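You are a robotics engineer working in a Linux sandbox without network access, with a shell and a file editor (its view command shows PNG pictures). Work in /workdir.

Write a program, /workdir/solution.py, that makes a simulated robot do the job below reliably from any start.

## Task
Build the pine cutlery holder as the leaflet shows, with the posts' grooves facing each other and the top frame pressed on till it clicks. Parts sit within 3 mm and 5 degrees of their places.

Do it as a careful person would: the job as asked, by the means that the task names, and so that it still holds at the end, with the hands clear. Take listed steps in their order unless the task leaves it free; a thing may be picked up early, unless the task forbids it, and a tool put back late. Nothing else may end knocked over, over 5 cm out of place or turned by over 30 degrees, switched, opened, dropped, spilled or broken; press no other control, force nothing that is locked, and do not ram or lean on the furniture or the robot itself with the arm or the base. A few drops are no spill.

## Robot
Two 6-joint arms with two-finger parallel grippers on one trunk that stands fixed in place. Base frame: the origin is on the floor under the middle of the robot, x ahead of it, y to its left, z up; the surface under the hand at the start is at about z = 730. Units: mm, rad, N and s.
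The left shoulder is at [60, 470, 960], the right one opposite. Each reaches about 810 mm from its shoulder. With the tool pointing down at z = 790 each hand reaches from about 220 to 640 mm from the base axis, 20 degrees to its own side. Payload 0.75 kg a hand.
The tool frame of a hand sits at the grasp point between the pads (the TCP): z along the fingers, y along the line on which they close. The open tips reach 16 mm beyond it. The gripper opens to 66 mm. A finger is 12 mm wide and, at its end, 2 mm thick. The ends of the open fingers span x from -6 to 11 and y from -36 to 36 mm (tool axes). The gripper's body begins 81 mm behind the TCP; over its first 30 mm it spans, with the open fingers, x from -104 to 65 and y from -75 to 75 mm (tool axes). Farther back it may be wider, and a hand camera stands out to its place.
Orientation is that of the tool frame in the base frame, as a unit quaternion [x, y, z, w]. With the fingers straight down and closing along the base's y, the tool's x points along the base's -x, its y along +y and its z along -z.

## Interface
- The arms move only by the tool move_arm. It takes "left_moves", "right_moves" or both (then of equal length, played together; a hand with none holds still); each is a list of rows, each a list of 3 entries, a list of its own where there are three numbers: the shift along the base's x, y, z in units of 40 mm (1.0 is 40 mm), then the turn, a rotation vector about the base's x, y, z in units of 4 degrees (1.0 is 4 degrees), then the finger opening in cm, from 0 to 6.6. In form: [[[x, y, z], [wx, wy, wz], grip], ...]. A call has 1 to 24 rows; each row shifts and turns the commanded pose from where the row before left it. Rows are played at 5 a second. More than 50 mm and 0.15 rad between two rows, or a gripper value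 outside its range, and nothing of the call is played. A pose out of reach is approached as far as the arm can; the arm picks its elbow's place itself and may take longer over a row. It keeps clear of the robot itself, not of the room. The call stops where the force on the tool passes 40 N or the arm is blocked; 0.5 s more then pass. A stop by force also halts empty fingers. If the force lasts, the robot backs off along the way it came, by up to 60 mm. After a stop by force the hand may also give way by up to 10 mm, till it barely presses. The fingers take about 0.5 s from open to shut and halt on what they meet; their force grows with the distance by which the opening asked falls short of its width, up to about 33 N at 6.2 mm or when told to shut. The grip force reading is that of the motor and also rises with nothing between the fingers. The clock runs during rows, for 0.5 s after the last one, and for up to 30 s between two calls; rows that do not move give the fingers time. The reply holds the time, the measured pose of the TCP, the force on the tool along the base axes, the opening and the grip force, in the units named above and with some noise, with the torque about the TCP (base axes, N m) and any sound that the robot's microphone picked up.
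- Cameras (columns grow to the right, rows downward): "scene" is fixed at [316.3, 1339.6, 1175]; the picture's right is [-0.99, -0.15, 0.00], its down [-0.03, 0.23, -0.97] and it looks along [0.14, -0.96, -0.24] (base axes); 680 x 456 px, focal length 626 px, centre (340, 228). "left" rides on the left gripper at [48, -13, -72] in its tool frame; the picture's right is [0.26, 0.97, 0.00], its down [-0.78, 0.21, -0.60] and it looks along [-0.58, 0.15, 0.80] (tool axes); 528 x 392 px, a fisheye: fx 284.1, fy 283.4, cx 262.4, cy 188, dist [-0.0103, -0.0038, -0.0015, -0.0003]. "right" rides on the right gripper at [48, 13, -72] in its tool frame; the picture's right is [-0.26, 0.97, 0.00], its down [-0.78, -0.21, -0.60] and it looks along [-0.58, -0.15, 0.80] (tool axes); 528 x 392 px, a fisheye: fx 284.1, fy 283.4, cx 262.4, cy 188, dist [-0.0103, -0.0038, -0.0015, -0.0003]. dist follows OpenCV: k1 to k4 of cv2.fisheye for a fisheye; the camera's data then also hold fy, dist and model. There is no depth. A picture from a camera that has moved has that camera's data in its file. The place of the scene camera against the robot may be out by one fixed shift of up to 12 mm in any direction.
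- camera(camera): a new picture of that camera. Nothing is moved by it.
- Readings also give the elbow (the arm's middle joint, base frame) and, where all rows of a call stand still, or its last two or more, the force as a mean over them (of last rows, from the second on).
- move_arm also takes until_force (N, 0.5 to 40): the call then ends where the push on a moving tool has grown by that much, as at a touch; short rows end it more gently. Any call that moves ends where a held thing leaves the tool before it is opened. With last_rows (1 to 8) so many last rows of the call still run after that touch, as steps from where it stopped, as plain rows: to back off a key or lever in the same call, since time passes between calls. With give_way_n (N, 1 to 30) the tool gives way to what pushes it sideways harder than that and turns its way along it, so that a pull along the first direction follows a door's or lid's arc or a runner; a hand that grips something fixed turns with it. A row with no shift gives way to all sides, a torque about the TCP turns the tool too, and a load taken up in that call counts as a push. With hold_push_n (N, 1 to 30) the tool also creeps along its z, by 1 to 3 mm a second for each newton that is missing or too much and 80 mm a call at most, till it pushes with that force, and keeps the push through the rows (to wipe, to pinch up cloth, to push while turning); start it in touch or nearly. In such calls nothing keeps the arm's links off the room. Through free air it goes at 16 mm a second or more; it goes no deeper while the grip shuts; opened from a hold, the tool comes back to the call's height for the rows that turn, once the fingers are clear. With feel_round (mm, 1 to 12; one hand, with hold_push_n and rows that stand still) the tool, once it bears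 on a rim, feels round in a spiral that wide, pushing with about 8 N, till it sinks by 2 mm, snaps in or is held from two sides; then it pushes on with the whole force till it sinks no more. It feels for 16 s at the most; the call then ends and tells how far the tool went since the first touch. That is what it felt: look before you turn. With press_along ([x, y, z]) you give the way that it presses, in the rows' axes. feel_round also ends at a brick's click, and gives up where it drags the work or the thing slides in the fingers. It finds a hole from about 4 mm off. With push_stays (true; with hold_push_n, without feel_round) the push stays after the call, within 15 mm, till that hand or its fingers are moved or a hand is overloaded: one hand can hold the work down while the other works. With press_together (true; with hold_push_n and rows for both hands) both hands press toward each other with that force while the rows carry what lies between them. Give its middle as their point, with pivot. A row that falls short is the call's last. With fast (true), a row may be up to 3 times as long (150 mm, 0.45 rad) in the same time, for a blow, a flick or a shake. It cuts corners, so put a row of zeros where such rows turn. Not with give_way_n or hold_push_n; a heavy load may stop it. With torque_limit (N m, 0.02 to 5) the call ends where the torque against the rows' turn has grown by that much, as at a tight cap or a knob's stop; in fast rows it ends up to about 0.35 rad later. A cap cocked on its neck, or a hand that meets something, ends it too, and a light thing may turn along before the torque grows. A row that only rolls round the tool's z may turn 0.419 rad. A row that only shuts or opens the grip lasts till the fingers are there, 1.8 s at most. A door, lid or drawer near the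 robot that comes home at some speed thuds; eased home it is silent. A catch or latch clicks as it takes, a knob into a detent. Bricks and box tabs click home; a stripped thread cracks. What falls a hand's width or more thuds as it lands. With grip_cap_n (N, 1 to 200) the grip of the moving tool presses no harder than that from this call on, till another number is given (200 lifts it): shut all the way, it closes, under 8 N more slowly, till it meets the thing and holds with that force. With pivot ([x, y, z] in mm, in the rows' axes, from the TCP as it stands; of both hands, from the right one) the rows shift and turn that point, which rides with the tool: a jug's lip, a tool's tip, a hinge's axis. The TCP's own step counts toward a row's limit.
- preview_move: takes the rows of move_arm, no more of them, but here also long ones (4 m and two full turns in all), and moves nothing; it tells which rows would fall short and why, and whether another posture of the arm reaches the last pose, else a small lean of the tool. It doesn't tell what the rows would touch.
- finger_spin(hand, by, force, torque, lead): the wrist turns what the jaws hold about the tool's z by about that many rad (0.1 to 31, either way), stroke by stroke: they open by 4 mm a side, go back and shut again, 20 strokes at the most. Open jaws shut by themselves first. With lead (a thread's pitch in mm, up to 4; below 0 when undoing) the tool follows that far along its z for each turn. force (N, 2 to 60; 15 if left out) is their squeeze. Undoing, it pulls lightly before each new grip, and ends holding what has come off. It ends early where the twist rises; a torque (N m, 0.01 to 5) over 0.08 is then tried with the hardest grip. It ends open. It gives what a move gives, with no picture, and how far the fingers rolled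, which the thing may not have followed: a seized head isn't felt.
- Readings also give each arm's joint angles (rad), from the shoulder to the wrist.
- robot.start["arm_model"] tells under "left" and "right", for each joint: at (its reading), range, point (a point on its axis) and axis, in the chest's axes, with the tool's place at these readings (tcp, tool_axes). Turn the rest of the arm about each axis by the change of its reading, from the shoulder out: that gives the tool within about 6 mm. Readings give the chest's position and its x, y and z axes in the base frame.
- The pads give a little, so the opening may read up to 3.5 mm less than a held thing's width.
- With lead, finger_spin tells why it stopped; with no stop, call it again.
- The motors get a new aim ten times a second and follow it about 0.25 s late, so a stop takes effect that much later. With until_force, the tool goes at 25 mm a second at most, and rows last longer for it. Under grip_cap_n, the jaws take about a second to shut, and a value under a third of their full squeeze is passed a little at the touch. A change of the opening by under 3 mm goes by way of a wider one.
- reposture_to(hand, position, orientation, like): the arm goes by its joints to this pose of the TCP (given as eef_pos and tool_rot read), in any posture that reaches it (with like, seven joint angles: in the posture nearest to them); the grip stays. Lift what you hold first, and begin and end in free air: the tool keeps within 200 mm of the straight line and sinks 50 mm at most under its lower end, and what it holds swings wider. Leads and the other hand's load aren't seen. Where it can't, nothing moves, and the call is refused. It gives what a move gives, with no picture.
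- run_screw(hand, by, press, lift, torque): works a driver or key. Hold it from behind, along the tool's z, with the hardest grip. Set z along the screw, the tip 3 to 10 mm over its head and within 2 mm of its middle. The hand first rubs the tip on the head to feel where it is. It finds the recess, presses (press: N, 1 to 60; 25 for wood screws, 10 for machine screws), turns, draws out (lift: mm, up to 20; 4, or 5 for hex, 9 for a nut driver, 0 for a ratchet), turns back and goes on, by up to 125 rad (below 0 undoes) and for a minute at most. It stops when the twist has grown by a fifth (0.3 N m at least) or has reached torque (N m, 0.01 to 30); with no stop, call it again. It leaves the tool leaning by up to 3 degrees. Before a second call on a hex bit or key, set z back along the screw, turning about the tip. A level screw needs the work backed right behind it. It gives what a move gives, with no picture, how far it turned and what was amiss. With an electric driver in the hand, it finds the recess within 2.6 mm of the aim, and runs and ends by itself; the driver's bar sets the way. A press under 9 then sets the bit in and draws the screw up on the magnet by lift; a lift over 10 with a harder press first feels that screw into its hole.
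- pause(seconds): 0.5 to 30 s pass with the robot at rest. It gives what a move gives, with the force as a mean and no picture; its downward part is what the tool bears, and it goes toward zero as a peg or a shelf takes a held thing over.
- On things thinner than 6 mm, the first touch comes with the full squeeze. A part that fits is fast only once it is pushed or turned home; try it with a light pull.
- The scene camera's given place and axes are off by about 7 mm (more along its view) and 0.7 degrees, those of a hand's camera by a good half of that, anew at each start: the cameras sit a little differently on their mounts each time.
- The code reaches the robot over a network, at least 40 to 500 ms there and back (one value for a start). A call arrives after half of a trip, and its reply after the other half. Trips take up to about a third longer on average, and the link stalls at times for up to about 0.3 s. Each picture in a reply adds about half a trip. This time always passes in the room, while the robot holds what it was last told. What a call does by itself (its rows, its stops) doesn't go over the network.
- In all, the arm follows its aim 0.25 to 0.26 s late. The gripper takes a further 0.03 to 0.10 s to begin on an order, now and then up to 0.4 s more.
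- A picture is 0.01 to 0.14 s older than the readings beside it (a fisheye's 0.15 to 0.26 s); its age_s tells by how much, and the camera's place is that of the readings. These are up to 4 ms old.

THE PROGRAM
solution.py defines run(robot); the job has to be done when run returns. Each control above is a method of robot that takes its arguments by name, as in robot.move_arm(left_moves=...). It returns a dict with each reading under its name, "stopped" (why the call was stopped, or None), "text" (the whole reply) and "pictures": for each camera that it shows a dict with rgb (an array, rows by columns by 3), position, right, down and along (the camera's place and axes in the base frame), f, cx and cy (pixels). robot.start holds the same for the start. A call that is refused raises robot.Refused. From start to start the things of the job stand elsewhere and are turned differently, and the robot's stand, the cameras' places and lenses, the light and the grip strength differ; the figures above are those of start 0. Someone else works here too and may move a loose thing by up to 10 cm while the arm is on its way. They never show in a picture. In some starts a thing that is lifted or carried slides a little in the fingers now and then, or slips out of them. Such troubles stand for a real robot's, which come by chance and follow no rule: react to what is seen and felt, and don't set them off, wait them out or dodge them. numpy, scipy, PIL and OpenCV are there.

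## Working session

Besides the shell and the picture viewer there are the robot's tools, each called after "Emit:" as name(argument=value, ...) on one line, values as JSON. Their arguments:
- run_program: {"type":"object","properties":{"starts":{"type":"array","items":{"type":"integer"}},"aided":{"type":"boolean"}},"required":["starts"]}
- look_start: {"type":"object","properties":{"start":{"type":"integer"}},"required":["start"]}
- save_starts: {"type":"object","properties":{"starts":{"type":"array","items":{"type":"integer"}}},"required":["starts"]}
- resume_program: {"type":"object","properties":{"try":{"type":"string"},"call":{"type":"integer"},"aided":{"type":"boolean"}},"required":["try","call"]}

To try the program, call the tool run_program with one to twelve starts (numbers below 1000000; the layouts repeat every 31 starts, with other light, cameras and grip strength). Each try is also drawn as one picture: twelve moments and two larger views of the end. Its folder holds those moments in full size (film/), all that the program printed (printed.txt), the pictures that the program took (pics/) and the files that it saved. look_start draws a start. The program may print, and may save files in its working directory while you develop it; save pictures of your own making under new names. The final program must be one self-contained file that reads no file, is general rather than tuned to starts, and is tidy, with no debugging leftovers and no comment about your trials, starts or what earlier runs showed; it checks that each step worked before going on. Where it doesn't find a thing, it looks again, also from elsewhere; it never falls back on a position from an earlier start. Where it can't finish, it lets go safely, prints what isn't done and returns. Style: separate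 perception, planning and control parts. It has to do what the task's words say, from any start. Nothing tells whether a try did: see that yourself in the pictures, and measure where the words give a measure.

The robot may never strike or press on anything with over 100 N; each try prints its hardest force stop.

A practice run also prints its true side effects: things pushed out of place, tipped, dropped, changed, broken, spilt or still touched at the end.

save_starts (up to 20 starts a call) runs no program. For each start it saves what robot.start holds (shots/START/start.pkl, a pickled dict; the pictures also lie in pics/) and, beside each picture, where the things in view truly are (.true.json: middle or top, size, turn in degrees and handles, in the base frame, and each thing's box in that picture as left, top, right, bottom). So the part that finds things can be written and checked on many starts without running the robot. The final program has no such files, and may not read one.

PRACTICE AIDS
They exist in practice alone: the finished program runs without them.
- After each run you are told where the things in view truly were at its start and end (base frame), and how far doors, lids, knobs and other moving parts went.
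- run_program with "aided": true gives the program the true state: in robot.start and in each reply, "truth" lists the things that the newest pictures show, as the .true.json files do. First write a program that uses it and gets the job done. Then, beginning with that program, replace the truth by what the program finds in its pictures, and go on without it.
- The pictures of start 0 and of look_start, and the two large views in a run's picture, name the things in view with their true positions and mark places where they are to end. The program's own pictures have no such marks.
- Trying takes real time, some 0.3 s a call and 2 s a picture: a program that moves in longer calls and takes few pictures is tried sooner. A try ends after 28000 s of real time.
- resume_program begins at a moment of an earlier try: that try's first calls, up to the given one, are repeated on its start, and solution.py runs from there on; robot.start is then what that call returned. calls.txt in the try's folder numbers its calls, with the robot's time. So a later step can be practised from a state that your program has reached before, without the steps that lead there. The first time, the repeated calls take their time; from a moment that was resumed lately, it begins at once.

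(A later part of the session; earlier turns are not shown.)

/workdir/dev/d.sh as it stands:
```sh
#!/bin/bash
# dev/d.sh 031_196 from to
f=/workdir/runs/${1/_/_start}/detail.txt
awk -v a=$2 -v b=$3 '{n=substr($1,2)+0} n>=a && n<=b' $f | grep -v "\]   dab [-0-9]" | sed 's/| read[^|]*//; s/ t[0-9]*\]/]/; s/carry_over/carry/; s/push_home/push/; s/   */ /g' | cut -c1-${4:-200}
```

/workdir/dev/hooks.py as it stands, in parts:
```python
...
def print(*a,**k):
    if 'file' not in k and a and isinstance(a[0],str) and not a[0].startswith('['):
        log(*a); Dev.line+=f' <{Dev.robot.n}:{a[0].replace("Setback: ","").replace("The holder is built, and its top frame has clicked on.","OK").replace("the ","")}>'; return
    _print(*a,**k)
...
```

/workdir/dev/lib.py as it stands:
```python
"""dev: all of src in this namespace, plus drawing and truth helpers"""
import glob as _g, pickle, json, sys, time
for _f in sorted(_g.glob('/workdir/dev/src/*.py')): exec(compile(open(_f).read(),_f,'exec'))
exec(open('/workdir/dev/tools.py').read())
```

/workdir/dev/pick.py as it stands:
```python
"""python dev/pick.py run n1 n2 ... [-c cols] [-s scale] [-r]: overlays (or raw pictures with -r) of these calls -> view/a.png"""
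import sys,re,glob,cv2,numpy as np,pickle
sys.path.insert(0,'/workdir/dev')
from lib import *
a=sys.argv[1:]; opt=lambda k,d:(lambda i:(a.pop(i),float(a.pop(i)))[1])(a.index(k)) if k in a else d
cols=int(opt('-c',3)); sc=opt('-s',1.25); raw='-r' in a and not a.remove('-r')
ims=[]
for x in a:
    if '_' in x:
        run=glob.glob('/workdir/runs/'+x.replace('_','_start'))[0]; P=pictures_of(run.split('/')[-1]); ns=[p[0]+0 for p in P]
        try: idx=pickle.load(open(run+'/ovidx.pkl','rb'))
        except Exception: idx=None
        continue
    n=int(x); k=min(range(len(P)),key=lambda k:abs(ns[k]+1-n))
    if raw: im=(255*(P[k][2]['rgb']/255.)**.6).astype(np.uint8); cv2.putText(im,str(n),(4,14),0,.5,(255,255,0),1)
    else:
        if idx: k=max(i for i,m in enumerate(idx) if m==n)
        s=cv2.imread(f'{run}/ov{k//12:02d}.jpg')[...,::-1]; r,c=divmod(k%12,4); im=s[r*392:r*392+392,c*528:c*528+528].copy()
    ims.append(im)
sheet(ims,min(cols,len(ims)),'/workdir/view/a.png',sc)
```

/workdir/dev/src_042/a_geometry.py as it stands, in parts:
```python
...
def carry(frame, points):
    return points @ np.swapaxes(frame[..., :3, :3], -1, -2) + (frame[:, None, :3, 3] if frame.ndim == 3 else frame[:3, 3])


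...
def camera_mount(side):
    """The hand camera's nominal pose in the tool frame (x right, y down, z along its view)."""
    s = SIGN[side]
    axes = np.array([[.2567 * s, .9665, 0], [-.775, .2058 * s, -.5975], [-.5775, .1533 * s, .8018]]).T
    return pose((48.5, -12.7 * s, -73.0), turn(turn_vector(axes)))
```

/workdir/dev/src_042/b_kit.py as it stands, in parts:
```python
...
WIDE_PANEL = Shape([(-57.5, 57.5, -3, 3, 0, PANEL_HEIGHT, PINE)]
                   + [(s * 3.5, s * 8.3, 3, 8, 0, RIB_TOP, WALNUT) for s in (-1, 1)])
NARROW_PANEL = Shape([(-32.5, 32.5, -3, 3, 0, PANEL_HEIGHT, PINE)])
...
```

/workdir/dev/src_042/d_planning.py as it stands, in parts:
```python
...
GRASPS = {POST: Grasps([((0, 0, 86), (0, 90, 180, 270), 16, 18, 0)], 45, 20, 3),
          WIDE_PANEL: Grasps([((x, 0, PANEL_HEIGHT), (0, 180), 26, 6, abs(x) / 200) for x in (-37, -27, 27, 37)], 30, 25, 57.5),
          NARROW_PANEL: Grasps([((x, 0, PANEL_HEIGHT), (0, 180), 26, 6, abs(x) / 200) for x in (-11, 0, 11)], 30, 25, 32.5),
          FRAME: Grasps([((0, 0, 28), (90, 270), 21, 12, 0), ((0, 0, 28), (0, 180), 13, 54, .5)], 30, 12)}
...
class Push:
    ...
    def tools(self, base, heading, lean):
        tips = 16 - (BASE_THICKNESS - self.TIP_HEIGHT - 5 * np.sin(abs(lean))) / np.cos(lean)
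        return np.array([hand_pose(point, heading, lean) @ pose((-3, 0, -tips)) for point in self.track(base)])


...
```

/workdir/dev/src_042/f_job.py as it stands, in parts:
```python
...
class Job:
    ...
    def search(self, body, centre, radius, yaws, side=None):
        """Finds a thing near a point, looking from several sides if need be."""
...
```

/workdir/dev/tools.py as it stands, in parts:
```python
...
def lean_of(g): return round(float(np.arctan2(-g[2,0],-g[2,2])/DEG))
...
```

```bash
cd /workdir; grep -n "\] == " runs/042_start222/detail.txt | cut -c1-130| sed -n 6,12p; dev/d.sh 042_222 235 372 150 | grep -v "^\[[0-9]*\] blocked" | sed 's/| F.*\] /| /' | awk 'NR<22 || NR%3==0' | head -48; dev/d.sh 042_222 490 545 160
```

```text
73:[142 t262] == corner post right part 4 lean 15 at [ 0.  2. 87.] slot [-62. -37.] cost 0.7 tip [0. 0. 0.]
94:[184 t334] == wide panel left part 5 lean 15 at [-32.   0.  78.] slot [ 0. 37.] cost 1.8 tip [0. 0. 0.]
123:[236 t434] == wide panel left part 6 lean 25 at [31.  0. 79.] slot [  0. -37.] cost 2.6 tip [0. 0. 0.]
255:[384 t776] == wide panel left part 6 lean 25 at [31.  0. 79.] slot [  0. -37.] cost 2.6 tip [0. 0. 0.]
377:[542 t1111] == wide panel left part 6 lean 25 at [31.  0. 79.] slot [  0. -37.] cost 2.6 tip [0. 0. 0.]
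506:[681 t1436] == part to put back left part 6 lean 25 at [31.  0. 79.] slot [ 0. 85.] cost 2.6 tip [0. 0. 0.]
542:[727 t1526] == wide panel right part 5 lean 0 at [-25.   0.  78.] slot [ 0. 37.] cost 0.1 tip [0. 0. 0.]
[236] look release ov7 True part 5:60/0.94/0.99 base:50/0.94/0.93 b0 pitch 0.1 proud -0.0
[236] fitted wide panel dabs 5 blocked 0 final 0.00 0.00 0.00 0.00 0.00 0.00 part 5:58/0.82/0.99
[236] == wide panel left part 6 lean 25 at [31. 0. 79.] slot [ 0. -37.] cost 2.6 tip [0. 0. 0.]
[238] look pick ov7 True part 6:95/0.89/0.75 post board:32/1.00/0.97 p0
[240] look pick ov7 True part 6:106/0.87/0.79 post board:19/1.00/0.99 p0
[241] shut 5.1 32.9
[243] look pick held -1.43 0.11 -0.66 -0.28 -1.57 0.50 part 6:68/0.93/0.89 p4
[245] carry h 126.6 seen 6.59 1.83 126.05 -0.12 -0.53 -1.01 | held -1.32 0.11 -0.48 -0.09 -1.22 0.53 | 0.91 0.89 b5,p0
[247] carry h 97.9 seen 1.35 -0.93 97.55 0.02 -0.38 -0.08 | held -1.30 0.29 -0.17 -0.30 -0.86 0.31 | 0.84 0.88 b1,p0,p10
[249] dab h 98.4 seen 0.75 1.32 98.00 0.73 -0.40 -0.41 | held -1.24 0.15 -0.24 0.15 -0.74 0.48 | 0.89 0.86 b1,p0,p10
[251] lower h 89.6 seen 0.81 -0.31 88.78 0.55 -0.84 0.51 | held -1.01 0.33 0.08 -0.13 -0.13 0.18 | 0.83 0.88 b1,p0,p10
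[253] dab h 91.5 seen 0.60 0.76 91.34 0.31 -0.16 0.06 | held -1.10 0.29 0.13 0.03 -0.26 0.20 | 0.78 0.89 b1,p0,p10
[255] dab h 94.7 seen -0.39 -1.45 94.36 -0.06 -0.35 -0.07 | held -1.16 0.37 0.23 -0.17 -0.21 0.12 | 0.81 0.89 b1,p0,p10
[257] dab h 99.2 seen 0.48 -0.00 98.51 0.21 -0.69 0.28 | held -1.14 0.38 0.30 -0.16 -0.08 0.04 | 0.83 0.90 b1,p0,p10
[259] lower h 90.8 seen 1.96 0.12 89.38 0.37 -1.49 0.51 | held -0.82 0.40 0.40 -0.16 0.59 -0.09 | 0.83 0.90 b1,p0,p10
[261] dab h 89.8 seen -0.22 -0.44 89.42 0.19 -0.40 0.05 | held -0.88 0.41 0.42 -0.15 0.41 -0.09 | 0.82 0.87 b1,p0,p10
[263] lower h 90.9 seen -3.33 -1.04 90.31 0.12 0.58 -0.01 | held -0.97 0.40 0.44 -0.13 0.26 -0.08 | 0.81 0.88 b1,p0,p10
[265] dab h 95.7 seen -0.69 0.11 95.44 0.26 -0.26 0.31 | held -1.11 0.40 0.41 -0.10 0.08 -0.04 | 0.84 0.89 b1,p0,p10
[267] dab h 101.1 seen -1.03 0.59 100.77 0.50 -0.30 -0.17 | held -1.14 0.32 0.35 0.16 0.01 0.14 | 0.84 0.87 b1,p0,p10
[269] lower h 90.9 seen -1.42 1.30 90.90 0.61 -0.05 -0.61 | held -1.18 0.21 0.06 0.38 -0.24 0.39 | 0.89 0.85 b1,p0,p10
[271] dab h 94.4 seen -1.34 -0.87 93.94 0.01 0.42 -0.04 | held -1.45 0.15 -0.17 0.40 -0.90 0.63 | 0.89 0.90 b1,p0,p10
[277] dab h 92.9 seen 0.01 -0.24 92.39 0.16 -0.54 0.28 | held -1.32 0.34 0.23 -0.20 -0.23 0.16 | 0.83 0.89 b1,p0,p10
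[283] dab h 101.2 seen -0.22 -0.06 100.97 0.23 -0.26 -0.08 | held -1.41 0.13 -0.28 0.38 -1.45 0.66 | 0.87 0.89 b1,p0,p10
[289] dab h 90.7 seen -0.34 0.29 90.71 0.30 0.02 -0.12 | held -1.56 0.09 -0.50 0.31 -1.74 0.72 | 0.90 0.90 b1,p0,p10
[295] lower h 92.3 seen -3.83 -0.93 91.57 0.10 0.81 -0.34 | held -1.23 0.05 -0.62 0.42 -1.27 0.58 | 0.81 0.89 b1,p0,p10
[301] lower h 90.8 seen -4.07 0.20 90.37 -0.15 0.44 0.81 | held -1.24 0.22 -0.34 0.01 -1.15 0.29 | 0.77 0.88 b1,p0,p10
[307] dab h 92.6 seen 0.21 0.40 92.58 -0.02 -0.03 0.00 | held -1.20 0.28 0.07 -0.05 0.08 0.13 | 0.87 0.89 b1,p0,p10
[313] lower h 91.4 seen -3.98 -0.66 90.62 0.00 0.77 -0.34 | held -1.26 0.36 0.21 -0.10 0.22 -0.05 | 0.76 0.88 b1,p0,p10
[319] dab h 93.8 seen 0.08 0.21 93.55 -0.13 0.30 0.04 | held -1.67 0.13 -0.15 0.32 -0.15 0.62 | 0.92 0.89 b1,p0
[325] dab h 92.4 seen -0.19 1.48 92.22 0.12 0.18 0.17 | held -1.59 0.20 0.13 0.14 0.20 0.41 | 0.77 0.89 b1,p0,p10
[331] dab h 91.9 seen 0.38 0.86 91.79 -0.25 0.07 1.15 | held -1.88 0.32 0.18 -0.14 -0.18 0.39 | 0.87 0.87 b1,p0,p10
[337] dab h 90.5 seen 0.72 -0.75 90.14 0.31 -0.38 -0.55 | held -1.64 0.14 0.06 0.41 0.59 0.64 | 0.84 0.90 b1,p0,p10
[343] dab h 91.2 seen 0.47 -1.60 91.03 0.13 0.22 -0.04 | held -1.53 0.06 -0.24 0.35 0.78 0.75 | 0.81 0.86 b1,p0,p10
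[349] dab h 91.7 seen 2.44 0.81 91.54 -0.02 0.17 0.35 | held -1.50 0.24 -0.15 0.05 1.22 0.41 | 0.72 0.89 b1,p0,p10
[355] dab h 92.7 seen 3.57 0.13 91.92 -0.16 -0.78 0.22 | held -1.43 0.25 0.09 -0.04 2.13 0.29 | 0.81 0.89 b1,p0,p10
[361] dab h 91.2 seen 1.26 1.65 91.15 0.35 0.02 -0.70 | held -1.65 0.07 -0.07 0.22 1.81 0.55 | 0.83 0.88 b1,p0,p10
[367] dab h 91.6 seen 2.16 0.08 91.37 0.00 0.25 -0.48 | held -1.70 0.27 -0.01 -0.14 1.33 0.31 | 0.79 0.89 b1,p0,p10
[371] Setback: the wide panel did not go in.
[491] dab h 90.3 seen -3.70 -0.26 90.21 -0.13 0.07 -0.48 | held -2.73 0.19 0.83 0.29 12.14 0.23 | F [-1. 1. 1.] 0.87 0.87 b1,p0,p10
[493] lower h 87.2 seen -4.96 -0.72 86.53 -0.09 0.64 -0.03 | held -2.75 0.34 0.97 0.04 12.25 0.04 | F [ 6. -7. 4.] 0.87 0.88 b1,b10,p0,p10
[495] lower h 81.3 seen -1.81 1.69 80.99 -0.48 -0.36 -0.69 | held -2.77 0.39 1.09 -0.08 12.35 -0.06 | F [-8. 8. -2.] 0.86 0.74 b1,b10,p0,p10
[497] push dz -8.0 h 78.6 seen -3.26 -1.78 78.49 -0.73 0.14 -0.33 | held -2.80 0.42 1.17 -0.13 12.39 -0.09 | F [ 0. -2. 2.] 0.84 0.87 b3,p0,p10
[499] push dz -4.0 h 71.6 seen -0.51 -1.13 71.55 -0.46 -0.09 0.05 | held -2.82 0.44 1.21 -0.16 12.43 -0.10 | F [ 1. -3. 1.] 0.87 0.88 b3,p0,p10
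[501] push dz -10.0 h 66.1 seen -1.48 -0.84 65.60 -0.70 0.50 0.61 | held -2.95 0.44 1.26 -0.15 12.25 -0.07 | F [ 0. -2. 3.] 0.86 0.89 b3,p0,p10
[503] push dz -16.0 h 48.4 seen -0.49 -0.90 48.25 -0.45 0.12 0.45 | held -2.67 0.46 1.28 -0.06 12.75 -0.16 | F [ 0. -2. 4.] 0.87 0.89 b3,p0,p10
[505] push dz -20.0 h 30.4 seen -0.55 -0.95 30.09 -0.30 0.35 0.40 | held -2.62 0.47 1.22 0.03 12.73 -0.16 | F [ 1. -1. 3.] 0.84 0.86 b3,p0,p10
[507] push dz -20.0 h 12.1 seen -1.09 -0.63 11.36 -0.18 0.75 0.33 | held -2.67 0.30 1.14 0.36 12.58 -0.11 | F [ 1. -2. 4.] 0.78 0.88 b3,p0,p10
[509] push dz -15.6 h 9.1 seen -2.52 -3.10 9.08 -1.23 0.01 1.55 | held -2.81 0.67 1.11 -0.81 14.64 -0.41 | F [-1. 2. 12.] 0.98 0.84 b3,p0,p10
[513] look release ov18 True part 6:90/0.80/0.86 base:8/1.00/0.80 b0 pitch -1.1 proud 3.4
[513] Setback: the wide panel does not stand right down in its place.
[517] locate post board True 457.74 153.55 730.09 0.07 0.01 -87.13 post board:82/0.99/1.00
[521] locate panel board True 444.22 -338.68 730.05 -0.00 0.02 -89.77 panel board:81/0.99/0.95
[524] locate top frame True 408.36 -436.41 735.20 -0.73 -0.52 -73.72 top frame:191/0.90/0.92
[527] locate base True 382.62 -90.34 729.68 -0.04 -0.04 96.56 base:90/0.87/0.95
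[532] look release ov19 True part 6:105/0.79/0.80 base:8/0.99/0.53 b0 pitch -0.4 proud 2.7
[534] look pick ov19 True part 6:104/0.85/0.79 base:17/1.00/0.52 b0
[536] look pick ov19 True part 6:94/0.74/0.80 base:0/0.00/0.55 b0
[538] look pick ov19 True part 6:93/0.71/0.80 base:0/0.00/0.59 b0
[539] shut 4.9 32.8
[541] look pick held 1.81 -0.37 5.77 -0.07 0.82 0.10 part 6:39/0.88/0.58 p4,p12
[542] == wide panel left part 6 lean 25 at [31. 0. 79.] slot [ 0. -37.] cost 2.6 tip [0. 0. 0.]
[544] carry h 121.7 seen 0.51 3.13 120.01 0.04 1.73 -0.14 | held 1.89 0.03 6.38 0.09 -1.33 0.62 | F [ 10. -13. 1.] 0.90 0.88 b5,p0,p10
```

```bash
cd /workdir; python - <<'EOF'
import re,glob,collections
import numpy as np
R=collections.defaultdict(list)
for f in sorted(glob.glob('runs/03[01]_*/detail.txt')+glob.glob('runs/042_*/detail.txt')):
    cur=None; last=None; ys=[]
    for l in open(f):
        m=re.search(r'^\[(\d+).*\] == (\w+ ?\w*) (left|right) .*lean (\S+) at',l)
        if m: cur=(f[5:8]+f[13:17],)+m.groups(); ys=[]
        if '== slide' in l: cur=cur[:2]+('slide',)+cur[3:]
        m=re.search(r'push_home .*?h (\S+) seen (.*?) \|',l)
        if m: last=[float(m[1])]+[float(x) for x in m[2].split()]; ys.append(last)
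        m=re.search(r'\[(\d+).*look release ov\d+ (\S+) .*?:(\d+)/(\S+)/(\S+) base.* proud (\S+)',l)
        if m and ys: ys=np.array(ys); R[cur[2]].append((cur,m[1],last,float(m[4]),float(m[6]),np.abs(ys[:,2]).max(),np.abs(ys[:,6]).max())); ys=[]
for k,v in R.items():
    h=np.array([x[2][0] for x in v]); z=np.array([x[2][3] for x in v]); e=np.array([x[3] for x in v]); y=np.array([x[5] for x in v]); w=np.array([x[6] for x in v])
    P=lambda a,q:np.percentile(a,q).round(2)
    print(k,len(v),'h',P(h,[50,90,97,100]),'z',P(z,[0,50,90,97,100]),'edges',P(e,[0,3,10,50]),'y',P(y,[50,90,100]),'yaw',P(w,[50,90,100]))
    for x in v:
        if x[2][0]>3 or (x[3]<.6 and k!='top frame') or x[4]>1.5: print('    ',x[0][0],x[0][4],x[1],x[2],'edges',x[3],'proud',x[4],'ymax',x[5],'yawmax',x[6])
EOF
```

```text
corner post 102 h [-0.2  0.2  0.6  0.8] z [-1.46 -0.22  0.21  0.62  0.75] edges [0.73 0.78 0.82 0.89] y [0.39 1.24 2.4 ] yaw [0.24 0.6  1.53]
slide 32 h [-0.15  2.87  3.81  3.9 ] z [-1.36 -0.16  1.51  2.69  3.92] edges [0.72 0.74 0.79 0.88] y [0.36 1.17 1.63] yaw [0.75 1.41 1.92]
     030t174 0 277 [3.8, 3.45, 0.27, 2.6, -0.11, -1.28, 0.84] edges 0.78 proud 0.0 ymax 0.37 yawmax 0.96
     031t198 0 236 [3.4, -0.76, 0.44, 2.28, 0.19, -1.13, 0.08] edges 0.92 proud 0.4 ymax 0.44 yawmax 0.08
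     042t221 0 322 [1.0, 1.98, 1.12, 0.9, 0.7, -0.22, 0.39] edges 0.8 proud 1.8 ymax 1.12 yawmax 0.39
     042t230 5 98 [3.9, -0.67, 0.32, 3.92, 0.8, -0.65, -0.78] edges 0.89 proud -0.1 ymax 0.32 yawmax 0.78
wide panel 53 h [ 1.4   5.02  9.55 10.1 ] z [-2.62  0.1   1.82  5.61  9.08] edges [0.52 0.71 0.75 0.87] y [0.78 2.05 5.56] yaw [0.55 1.2  2.68]
     031t197 0 270 [10.0, 0.19, -2.01, 4.41, -1.06, -5.78, -1.07] edges 0.7 proud 4.7 ymax 2.01 yawmax 1.07
     031t197 0 283 [9.2, 2.78, -1.5, 4.04, 0.07, -5.32, 0.21] edges 0.84 proud 4.6 ymax 1.5 yawmax 0.21
     031t197 0 296 [10.1, 3.52, -0.11, 4.66, -0.2, -5.6, 0.14] edges 0.87 proud 5.2 ymax 0.11 yawmax 0.14
     031t201 5 262 [3.5, 2.37, 0.93, 1.85, 0.48, -1.69, 0.5] edges 0.91 proud 0.5 ymax 2.74 yawmax 1.06
     031t211 0 402 [5.4, 6.79, 0.2, 1.24, 0.09, -4.25, -0.16] edges 0.94 proud 0.1 ymax 0.53 yawmax 1.19
     042t218 25 340 [7.3, 0.19, -1.88, 6.81, 1.42, 0.5, 2.68] edges 0.52 proud 2.3 ymax 2.27 yawmax 2.68
     042t222 25 513 [9.1, -2.52, -3.1, 9.08, -1.23, 0.01, 1.55] edges 0.8 proud 3.4 ymax 3.1 yawmax 1.55
     042t230 10 285 [3.4, 3.68, 0.27, 0.99, 0.26, -2.54, -0.54] edges 0.94 proud -0.1 ymax 0.77 yawmax 0.54
     042t238 30 415 [3.2, -3.41, 0.34, 1.42, 0.23, 1.8, -0.31] edges 0.74 proud 0.1 ymax 0.57 yawmax 0.33
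end panel 49 h [0.2  1.   2.08 9.7 ] z [-1.97 -0.08  0.51  1.74  9.14] edges [0.26 0.64 0.86 0.93] y [0.73 1.41 5.51] yaw [0.71 1.51 7.24]
     031t197 5 355 [1.2, -4.81, -5.12, -0.66, -0.65, 3.58, -7.24] edges 0.48 proud -0.1 ymax 5.51 yawmax 7.24
     042t218 0 396 [9.7, -2.66, 4.35, 9.14, 1.19, 1.03, -2.71] edges 0.26 proud 7.2 ymax 4.35 yawmax 3.06
divider 24 h [-0.15  0.77  1.63  2.8 ] z [-1.76 -0.36  0.39  0.9   0.96] edges [0.83 0.86 0.89 0.94] y [0.58 0.9  1.16] yaw [0.7  1.08 1.37]
top frame 24 h [0.7  1.25 1.63 1.7 ] z [0.09 0.46 0.81 1.15 1.21] edges [0.72 0.73 0.75 0.8 ] y [0.22 0.45 0.59] yaw [0.1  0.2  0.24]
```

```bash
cd /workdir; cat dev/rp.py; python dev/pick.py 042_222 261 263 -c 2 -s 2
```

```text
# replay calls of an earlier run, printing the truth: python dev/rp.py 031_197 from to
import sys
run,a,b=sys.argv[1],int(sys.argv[2]),int(sys.argv[3])
open('/workdir/solution.py','w').write(f'''
import pickle, numpy as np
def run(robot):
    log=pickle.load(open('/workdir/runs/{run.replace("_","_start")}/log.pkl','rb'))
    for n in range({a}+1,{b}+1):
        name,args,_=log[n-1]
        if name=='camera': continue
        getattr(robot,name)(**args)
        T=robot.camera(camera='scene')['truth']
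        T=T['things'] if isinstance(T,dict) else T
        print(n,' | '.join(t['name'][0]+' '+','.join(f'{{x:.0f}}' for x in t['centre'])+f" y{{t['yaw']:.0f}} t{{t['tilt']}}" for t in T if t['name'] in ('pine base','corner post','wide panel')))
''')
```

View /workdir/view/a.png

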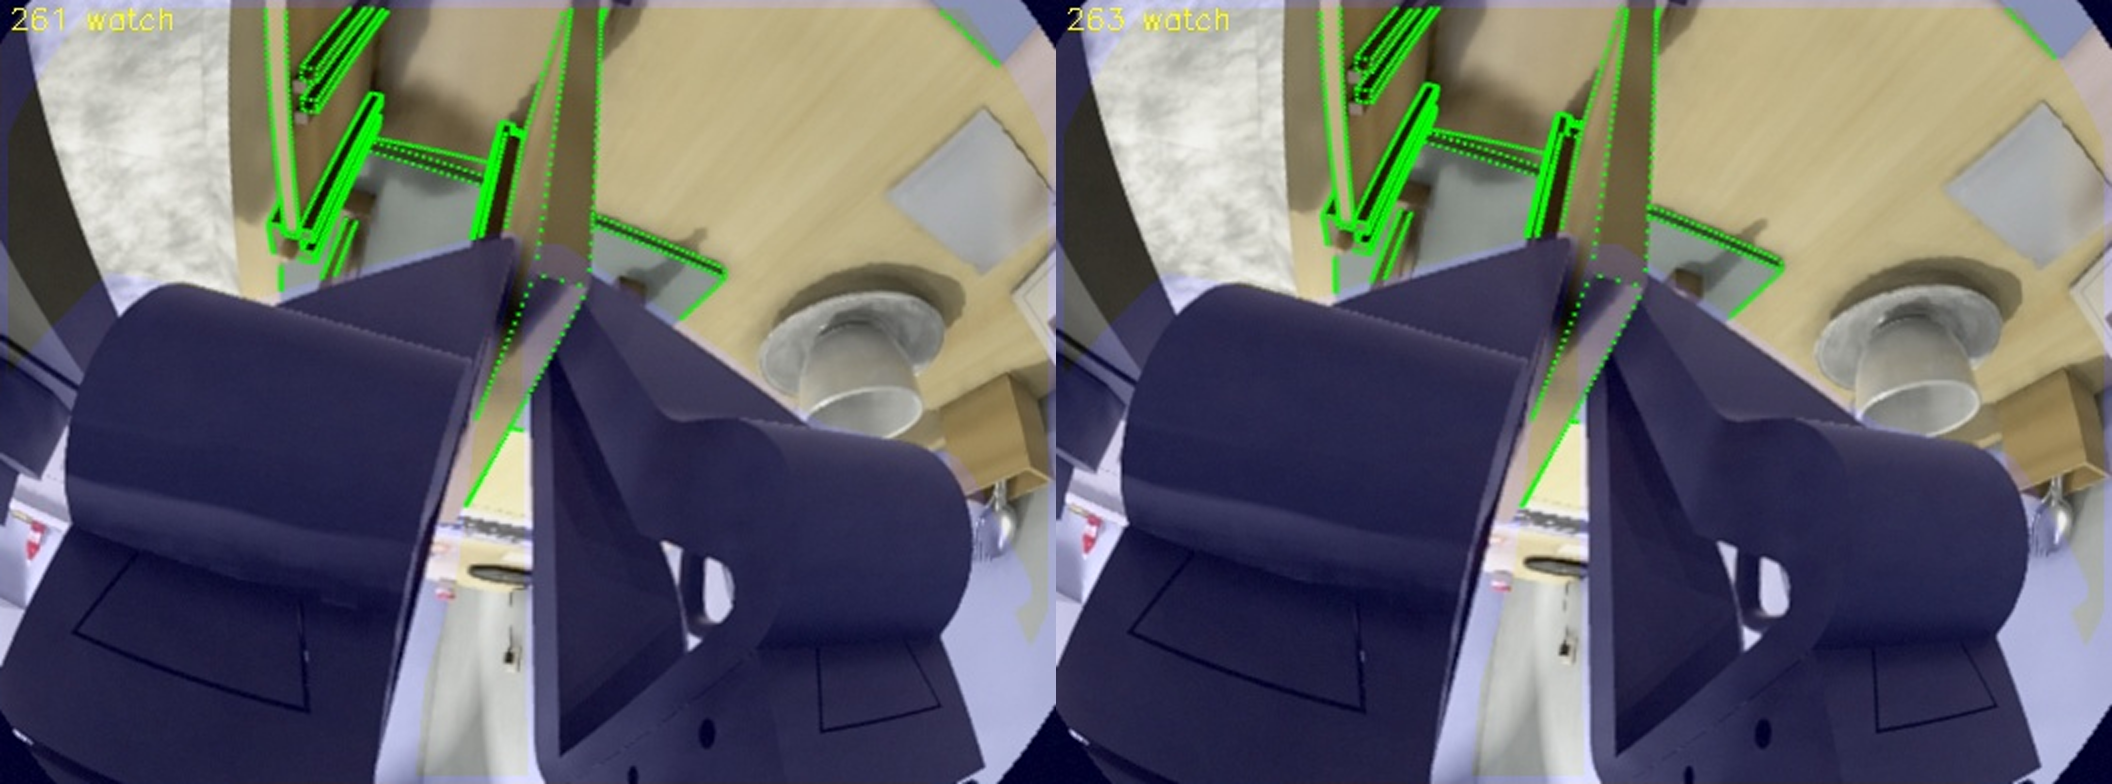

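```bash
cd /workdir; sed -i "s/f'{{x:.0f}}'/f'{{x:.1f}}'/; s/y{{t\['yaw'\]:.0f}}/y{{t['yaw']:.1f}}/" dev/rp.py; python dev/rp.py 042_222 246 301; cat solution.py | tail -3; dev/d.sh 042_222 247 301 110 | sed 's/| held.*//'
```

```text
        T=robot.camera(camera='scene')['truth']
        T=T['things'] if isinstance(T,dict) else T
        print(n,' | '.join(t['name'][0]+' '+','.join(f'{x:.1f}' for x in t['centre'])+f" y{t['yaw']:.1f} t{t['tilt']}" for t in T if t['name'] in ('pine base','corner post','wide panel')))
[247] carry h 97.9 seen 1.35 -0.93 97.55 0.02 -0.38 -0.08 
[249] dab h 98.4 seen 0.75 1.32 98.00 0.73 -0.40 -0.41 
[251] lower h 89.6 seen 0.81 -0.31 88.78 0.55 -0.84 0.51 
[253] dab h 91.5 seen 0.60 0.76 91.34 0.31 -0.16 0.06 
[255] dab h 94.7 seen -0.39 -1.45 94.36 -0.06 -0.35 -0.07 
[257] dab h 99.2 seen 0.48 -0.00 98.51 0.21 -0.69 0.28 
[259] lower h 90.8 seen 1.96 0.12 89.38 0.37 -1.49 0.51 
[261] dab h 89.8 seen -0.22 -0.44 89.42 0.19 -0.40 0.05 
[263] lower h 90.9 seen -3.33 -1.04 90.31 0.12 0.58 -0.01 
[263] blocked 88.0 mates [90.9 89.7] -> aim [-0.41 0.19 0.03]
[265] dab h 95.7 seen -0.69 0.11 95.44 0.26 -0.26 0.31 
[267] dab h 101.1 seen -1.03 0.59 100.77 0.50 -0.30 -0.17 
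[269] lower h 90.9 seen -1.42 1.30 90.90 0.61 -0.05 -0.61 
[271] dab h 94.4 seen -1.34 -0.87 93.94 0.01 0.42 -0.04 
[273] dab h 90.1 seen -1.15 0.63 89.70 0.23 -0.43 0.13 
[275] dab h 90.4 seen 0.07 -0.05 90.17 0.20 -0.21 0.44 
[277] dab h 92.9 seen 0.01 -0.24 92.39 0.16 -0.54 0.28 
[279] dab h 91.0 seen -2.07 0.91 90.53 0.85 0.44 -0.52 
[281] dab h 96.9 seen -1.29 -0.13 96.40 -0.10 0.50 -0.32 
[283] dab h 101.2 seen -0.22 -0.06 100.97 0.23 -0.26 -0.08 
[285] lower h 90.2 seen -0.60 0.22 90.09 0.32 -0.15 0.14 
[287] lower h 91.5 seen -2.45 -0.10 91.02 0.13 0.51 -0.01 
[287] blocked 88.0 mates [91.5 90.5] -> aim [ 0.06 0.01 -0.13]
[289] dab h 90.7 seen -0.34 0.29 90.71 0.30 0.02 -0.12 
[291] lower h 90.9 seen -1.39 -0.38 90.86 0.31 -0.09 -0.02 
[291] blocked 88.0 mates [90.8 90.9] -> aim [-0.04 -0.64 -0.1 ]
[293] dab h 93.0 seen 0.38 -0.72 92.54 0.21 -0.43 0.08 
[295] lower h 92.3 seen -3.83 -0.93 91.57 0.10 0.81 -0.34 
[295] blocked 88.0 mates [92.3 90.8] -> aim [0.02 0.49 0.46]
[297] dab h 91.6 seen -0.36 -0.63 91.44 0.17 -0.13 -0.71 
[299] dab h 93.9 seen 0.61 0.58 93.70 0.09 -0.21 0.86 
[301] lower h 90.8 seen -4.07 0.20 90.37 -0.15 0.44 0.81 
[301] blocked 88.0 mates [90.8 89.9] -> aim [ 0.61 0.46 -0.03]
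```

Emit:
resume_program(try="042_start222", call=246, aided=true)

```text
start 222: the program ran to its end; ended at 564 s after 54 calls; force stops 0; side effects: ch long1 is still touched; picture: runs/043_start222/film.png
truly, at the start (base frame, mm): pine base middle [468.0, -100.0, 740.0], turned 158.0 degrees; corner post middle [382.0, 247.0, 793.0], turned 3.0 degrees; corner post middle [385.0, 181.0, 793.0], turned -87.0 degrees; corner post middle [388.0, 115.0, 793.0], turned -177.0 degrees; corner post middle [391.0, 49.0, 793.0], turned 3.0 degrees; wide panel middle [469.0, 151.0, 782.0], turned 93.0 degrees; wide panel middle [553.0, 155.0, 782.0], turned 93.0 degrees; narrow panel middle [370.0, -265.0, 782.0], turned -90.0 degrees; narrow panel middle [455.0, -265.0, 782.0], turned -90.0 degrees; narrow panel middle [540.0, -265.0, 782.0], turned -90.0 degrees; top frame middle [416.0, -437.0, 752.0], turned 106.0 degrees; panel board middle [455.0, -340.0, 743.0], turned -90.0 degrees; post board middle [471.0, 151.0, 743.0], turned -87.0 degrees; cup middle [714.0, -217.0, 767.0], turned -86.0 degrees; saucer middle [713.0, -200.0, 741.0], turned -90.0 degrees; kettle lid middle [840.0, -405.0, 924.0], turned to -0.0 degrees (shut 0.0, open 82.0)
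truly, at the end (base frame, mm): pine base middle [394.0, -92.0, 740.0], turned -84.0 degrees; corner post middle [350.0, -34.0, 791.0], turned -84.0 degrees; corner post middle [364.0, -157.0, 791.0], turned 6.0 degrees; corner post middle [424.0, -27.0, 792.0], turned -173.0 degrees; corner post middle [437.0, -150.0, 792.0], turned 96.0 degrees; wide panel middle [359.0, -95.0, 794.0], turned -83.0 degrees; wide panel middle [424.0, -90.0, 881.0], turned 99.0 degrees; narrow panel middle [370.0, -265.0, 782.0], turned -90.0 degrees; narrow panel middle [455.0, -265.0, 782.0], turned -90.0 degrees; narrow panel middle [540.0, -265.0, 782.0], turned -90.0 degrees; top frame middle [416.0, -437.0, 752.0], turned 106.0 degrees; post board middle [471.0, 151.0, 743.0], turned -87.0 degrees; silver sachet middle [687.0, -52.0, 733.0]; panel board middle [455.0, -340.0, 743.0], turned -90.0 degrees; cup middle [714.0, -217.0, 767.0], turned -86.0 degrees; saucer middle [713.0, -200.0, 741.0], turned -90.0 degrees
truly, parts that move: kettle lid turns from 0 (shut) to 82 (open) degrees: -0 at the start, -0 to -0 on the way, -0 at the end
.0,-90.0,882.0 y97.0 t1
280 p 394.0,-92.0,740.0 y-84.0 t0 | c 350.0,-34.0,791.0 y-84.0 t0 | c 364.0,-157.0,791.0 y6.0 t0 | c 424.0,-26.0,791.0 y-173.0 t0 | c 438.0,-150.0,791.0 y96.0 t0 | w 359.0,-95.0,794.0 y-83.0 t0 | w 427.0,-89.0,888.0 y98.0 t0
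282 p 394.0,-92.0,740.0 y-84.0 t0 | c 350.0,-34.0,791.0 y-84.0 t0 | c 364.0,-157.0,791.0 y6.0 t0 | c 424.0,-26.0,791.0 y-173.0 t0 | c 438.0,-150.0,791.0 y96.0 t0 | w 359.0,-95.0,794.0 y-83.0 t0 | w 427.0,-88.0,890.0 y98.0 t1
284 p 394.0,-92.0,740.0 y-84.0 t0 | c 350.0,-34.0,791.0 y-84.0 t0 | c 364.0,-157.0,792.0 y6.0 t0 | c 424.0,-27.0,792.0 y-173.0 t1 | c 438.0,-150.0,791.0 y96.0 t0 | w 359.0,-95.0,794.0 y-83.0 t0 | w 427.0,-89.0,881.0 y98.0 t1
286 p 394.0,-92.0,740.0 y-84.0 t0 | c 350.0,-34.0,791.0 y-84.0 t0 | c 364.0,-157.0,792.0 y6.0 t0 | c 424.0,-28.0,792.0 y-173.0 t2 | c 438.0,-150.0,792.0 y96.0 t0 | w 359.0,-95.0,794.0 y-83.0 t0 | w 428.0,-90.0,882.0 y98.0 t0
288 p 394.0,-92.0,740.0 y-84.0 t0 | c 350.0,-34.0,791.0 y-84.0 t0 | c 364.0,-157.0,791.0 y6.0 t0 | c 424.0,-26.0,791.0 y-173.0 t0 | c 438.0,-150.0,791.0 y96.0 t0 | w 359.0,-95.0,794.0 y-83.0 t0 | w 427.0,-88.0,881.0 y98.0 t1
290 p 394.0,-92.0,740.0 y-84.0 t0 | c 350.0,-34.0,791.0 y-84.0 t0 | c 364.0,-157.0,791.0 y6.0 t0 | c 424.0,-26.0,791.0 y-173.0 t0 | c 438.0,-150.0,791.0 y96.0 t0 | w 359.0,-95.0,794.0 y-83.0 t0 | w 427.0,-88.0,881.0 y98.0 t1
292 p 394.0,-92.0,740.0 y-84.0 t0 | c 350.0,-34.0,791.0 y-84.0 t0 | c 364.0,-157.0,791.0 y6.0 t0 | c 424.0,-26.0,791.0 y-173.0 t0 | c 438.0,-150.0,791.0 y96.0 t0 | w 359.0,-95.0,794.0 y-83.0 t0 | w 428.0,-88.0,883.0 y98.0 t1
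294 p 394.0,-92.0,740.0 y-84.0 t0 | c 350.0,-34.0,791.0 y-84.0 t0 | c 364.0,-157.0,792.0 y6.0 t0 | c 424.0,-27.0,792.0 y-173.0 t1 | c 438.0,-151.0,792.0 y96.0 t2 | w 359.0,-95.0,794.0 y-83.0 t0 | w 428.0,-92.0,882.0 y98.0 t1
296 p 394.0,-92.0,740.0 y-84.0 t0 | c 350.0,-34.0,791.0 y-84.0 t0 | c 364.0,-157.0,791.0 y6.0 t0 | c 424.0,-26.0,791.0 y-173.0 t0 | c 438.0,-150.0,791.0 y96.0 t0 | w 359.0,-95.0,794.0 y-83.0 t0 | w 426.0,-89.0,884.0 y99.0 t0
298 p 394.0,-92.0,740.0 y-84.0 t0 | c 350.0,-34.0,791.0 y-84.0 t0 | c 364.0,-157.0,791.0 y6.0 t0 | c 424.0,-26.0,791.0 y-173.0 t0 | c 438.0,-150.0,791.0 y96.0 t0 | w 359.0,-95.0,794.0 y-83.0 t0 | w 425.0,-88.0,885.0 y100.0 t1
300 p 394.0,-92.0,740.0 y-84.0 t0 | c 350.0,-34.0,791.0 y-84.0 t0 | c 364.0,-157.0,792.0 y6.0 t0 | c 424.0,-27.0,792.0 y-173.0 t1 | c 437.0,-150.0,792.0 y96.0 t0 | w 359.0,-95.0,794.0 y-83.0 t0 | w 424.0,-90.0,881.0 y99.0 t1
```

```bash
cd /workdir/dev; cat > t47.py <<'EOF'
from lib import *
import re,glob
rows=[]
for f in sorted(sum([glob.glob(f'/workdir/runs/{b}_*/detail.txt') for b in sys.argv[2:]],[])):
    cur=None
    for l in open(f):
        m=re.search(r'^\[(\d+).*\] == (\w+ ?\w*) (left|right) .*lean (\S+) at \[\s*(\S+?)\.? ',l)
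        if '== slide' in l and cur: rows.pop(); cur=None
        elif m:
            cur=None
            if m[2] in sys.argv[1].split(','):
                shape=WIDE_PANEL if m[2][0]=='w' else NARROW_PANEL; G=GRASPS[shape]
                k=min(range(len(G.tools)),key=lambda k:abs(G.tools[k][0,3]-float(m[5]))+abs(lean_of(G.tools[k])-int(m[4])))
                t=G.tools[k]; fwd=-np.sign(t[0,0]); g=round((t[0,3]-t[0,2]*10+2*t[0,0])*fwd)
                ribs='cam' if (carry(t,camera_mount(m[3])[:3,3])[1]>0) else 'away'
                cur=dict(run=f[14:17]+'_'+f[23:26],n=m[1],lean=int(m[4]),g=g,ribs=ribs if shape is WIDE_PANEL else '',dabs=0,blocks=0,end=''); rows.append(cur)
        elif cur:
            cur['dabs']+=bool(re.search(r'\]   dab [-0-9]',l)); cur['blocks']+='blocked ' in l and 'fitted' not in l
            if 'Setback' in l and not cur['end']: cur['end']='X'
            if 'fitted' in l: cur=None
T=collections.defaultdict(list)
for r in rows: T[r['lean'],r['g'],r['ribs']].append(f"{r['dabs']}"+(f"b{r['blocks']}" if r['blocks'] else '')+r['end'])
for k in sorted(T): print(k,' '.join(T[k]))
EOF
python t47.py "wide panel" 027 028 029 030 031 042; echo; python t47.py "end panel,divider" 027 028 029 030 031 042; python - <<'EOF'
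from lib import *
G=GRASPS[WIDE_PANEL]
T=collections.defaultdict(dict)
for t,c in zip(G.tools,G.costs):
    if t[0,0]<0: T[round(t[0,3]-t[0,2]*10+2*t[0,0])][lean_of(t)]=c-(lean_of(t)/25)**2*(1 if lean_of(t)>0 else 1.5)
for g in T: print(g,' '.join(f'{l}:{c:.1f}' for l,c in T[g].items()))
EOF
```

```text
(-30, 37, 'away') 4
(0, -37, 'away') 4
(0, -27, 'away') 2 6X 1 6X 2X 4 5 5 3 2 2 3
(0, -27, 'cam') 3 4b1 1 2 5 1 2 4 1 3 1 4 2 6 5 9 2
(5, -37, 'away') 2 5 3 4 3
(5, -37, 'cam') 14b2 2
(10, -37, 'away') 6b1 13b2 1 6
(10, -37, 'cam') 5
(10, -27, 'away') 3 5
(15, -37, 'away') 5
(20, 27, 'away') 3 4
(25, -37, 'cam') 20b5 48b10X 36b12X 61b12X 6b1
(30, -37, 'cam') 32b11 3

(-15, 11, '') 4b1 10b2 5 2 1
(-10, -11, '') 2 1 2 5
(-10, 11, '') 7
(-5, 0, '') 1 3 1 1 4 2 5 3 6 2 1 2 3 1 6 3 3 9b5
(0, -11, '') 2 3 2 1 2 3 2 3 3 5 2 2 3b1 1X 5 2 2 1 2 1
(5, -11, '') 2 1 2 2 3 4 2 4 4 5 4b1 3 1 4 1 2 6 3
(10, -11, '') 1 3
(20, 0, '') 1
(25, -11, '') 8b2
(30, -11, '') 3 5 1
-37 -30:1.2 -25:1.1 -20:0.6 -15:0.2 -10:0.2 -5:0.2 0:0.2 5:0.2 10:0.5 15:0.9 20:1.2 25:1.2 30:1.2
-27 -30:0.9 -25:0.4 -20:0.1 -15:0.1 -10:0.1 -5:0.1 0:0.1 5:0.6 10:1.1 15:1.1 20:1.1 25:1.1 30:1.1
27 -30:0.2 -25:0.8 -20:1.1 -15:1.1 -10:1.1 -5:1.1 0:1.1 5:1.1 10:1.1 15:0.7 20:0.5 25:0.5 30:0.5
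37 -30:0.8 -25:1.2 -20:1.2 -15:1.2 -10:1.2 -5:1.2 0:1.2 5:1.1 10:0.7 15:0.6 20:0.6 25:0.6 30:0.6
```

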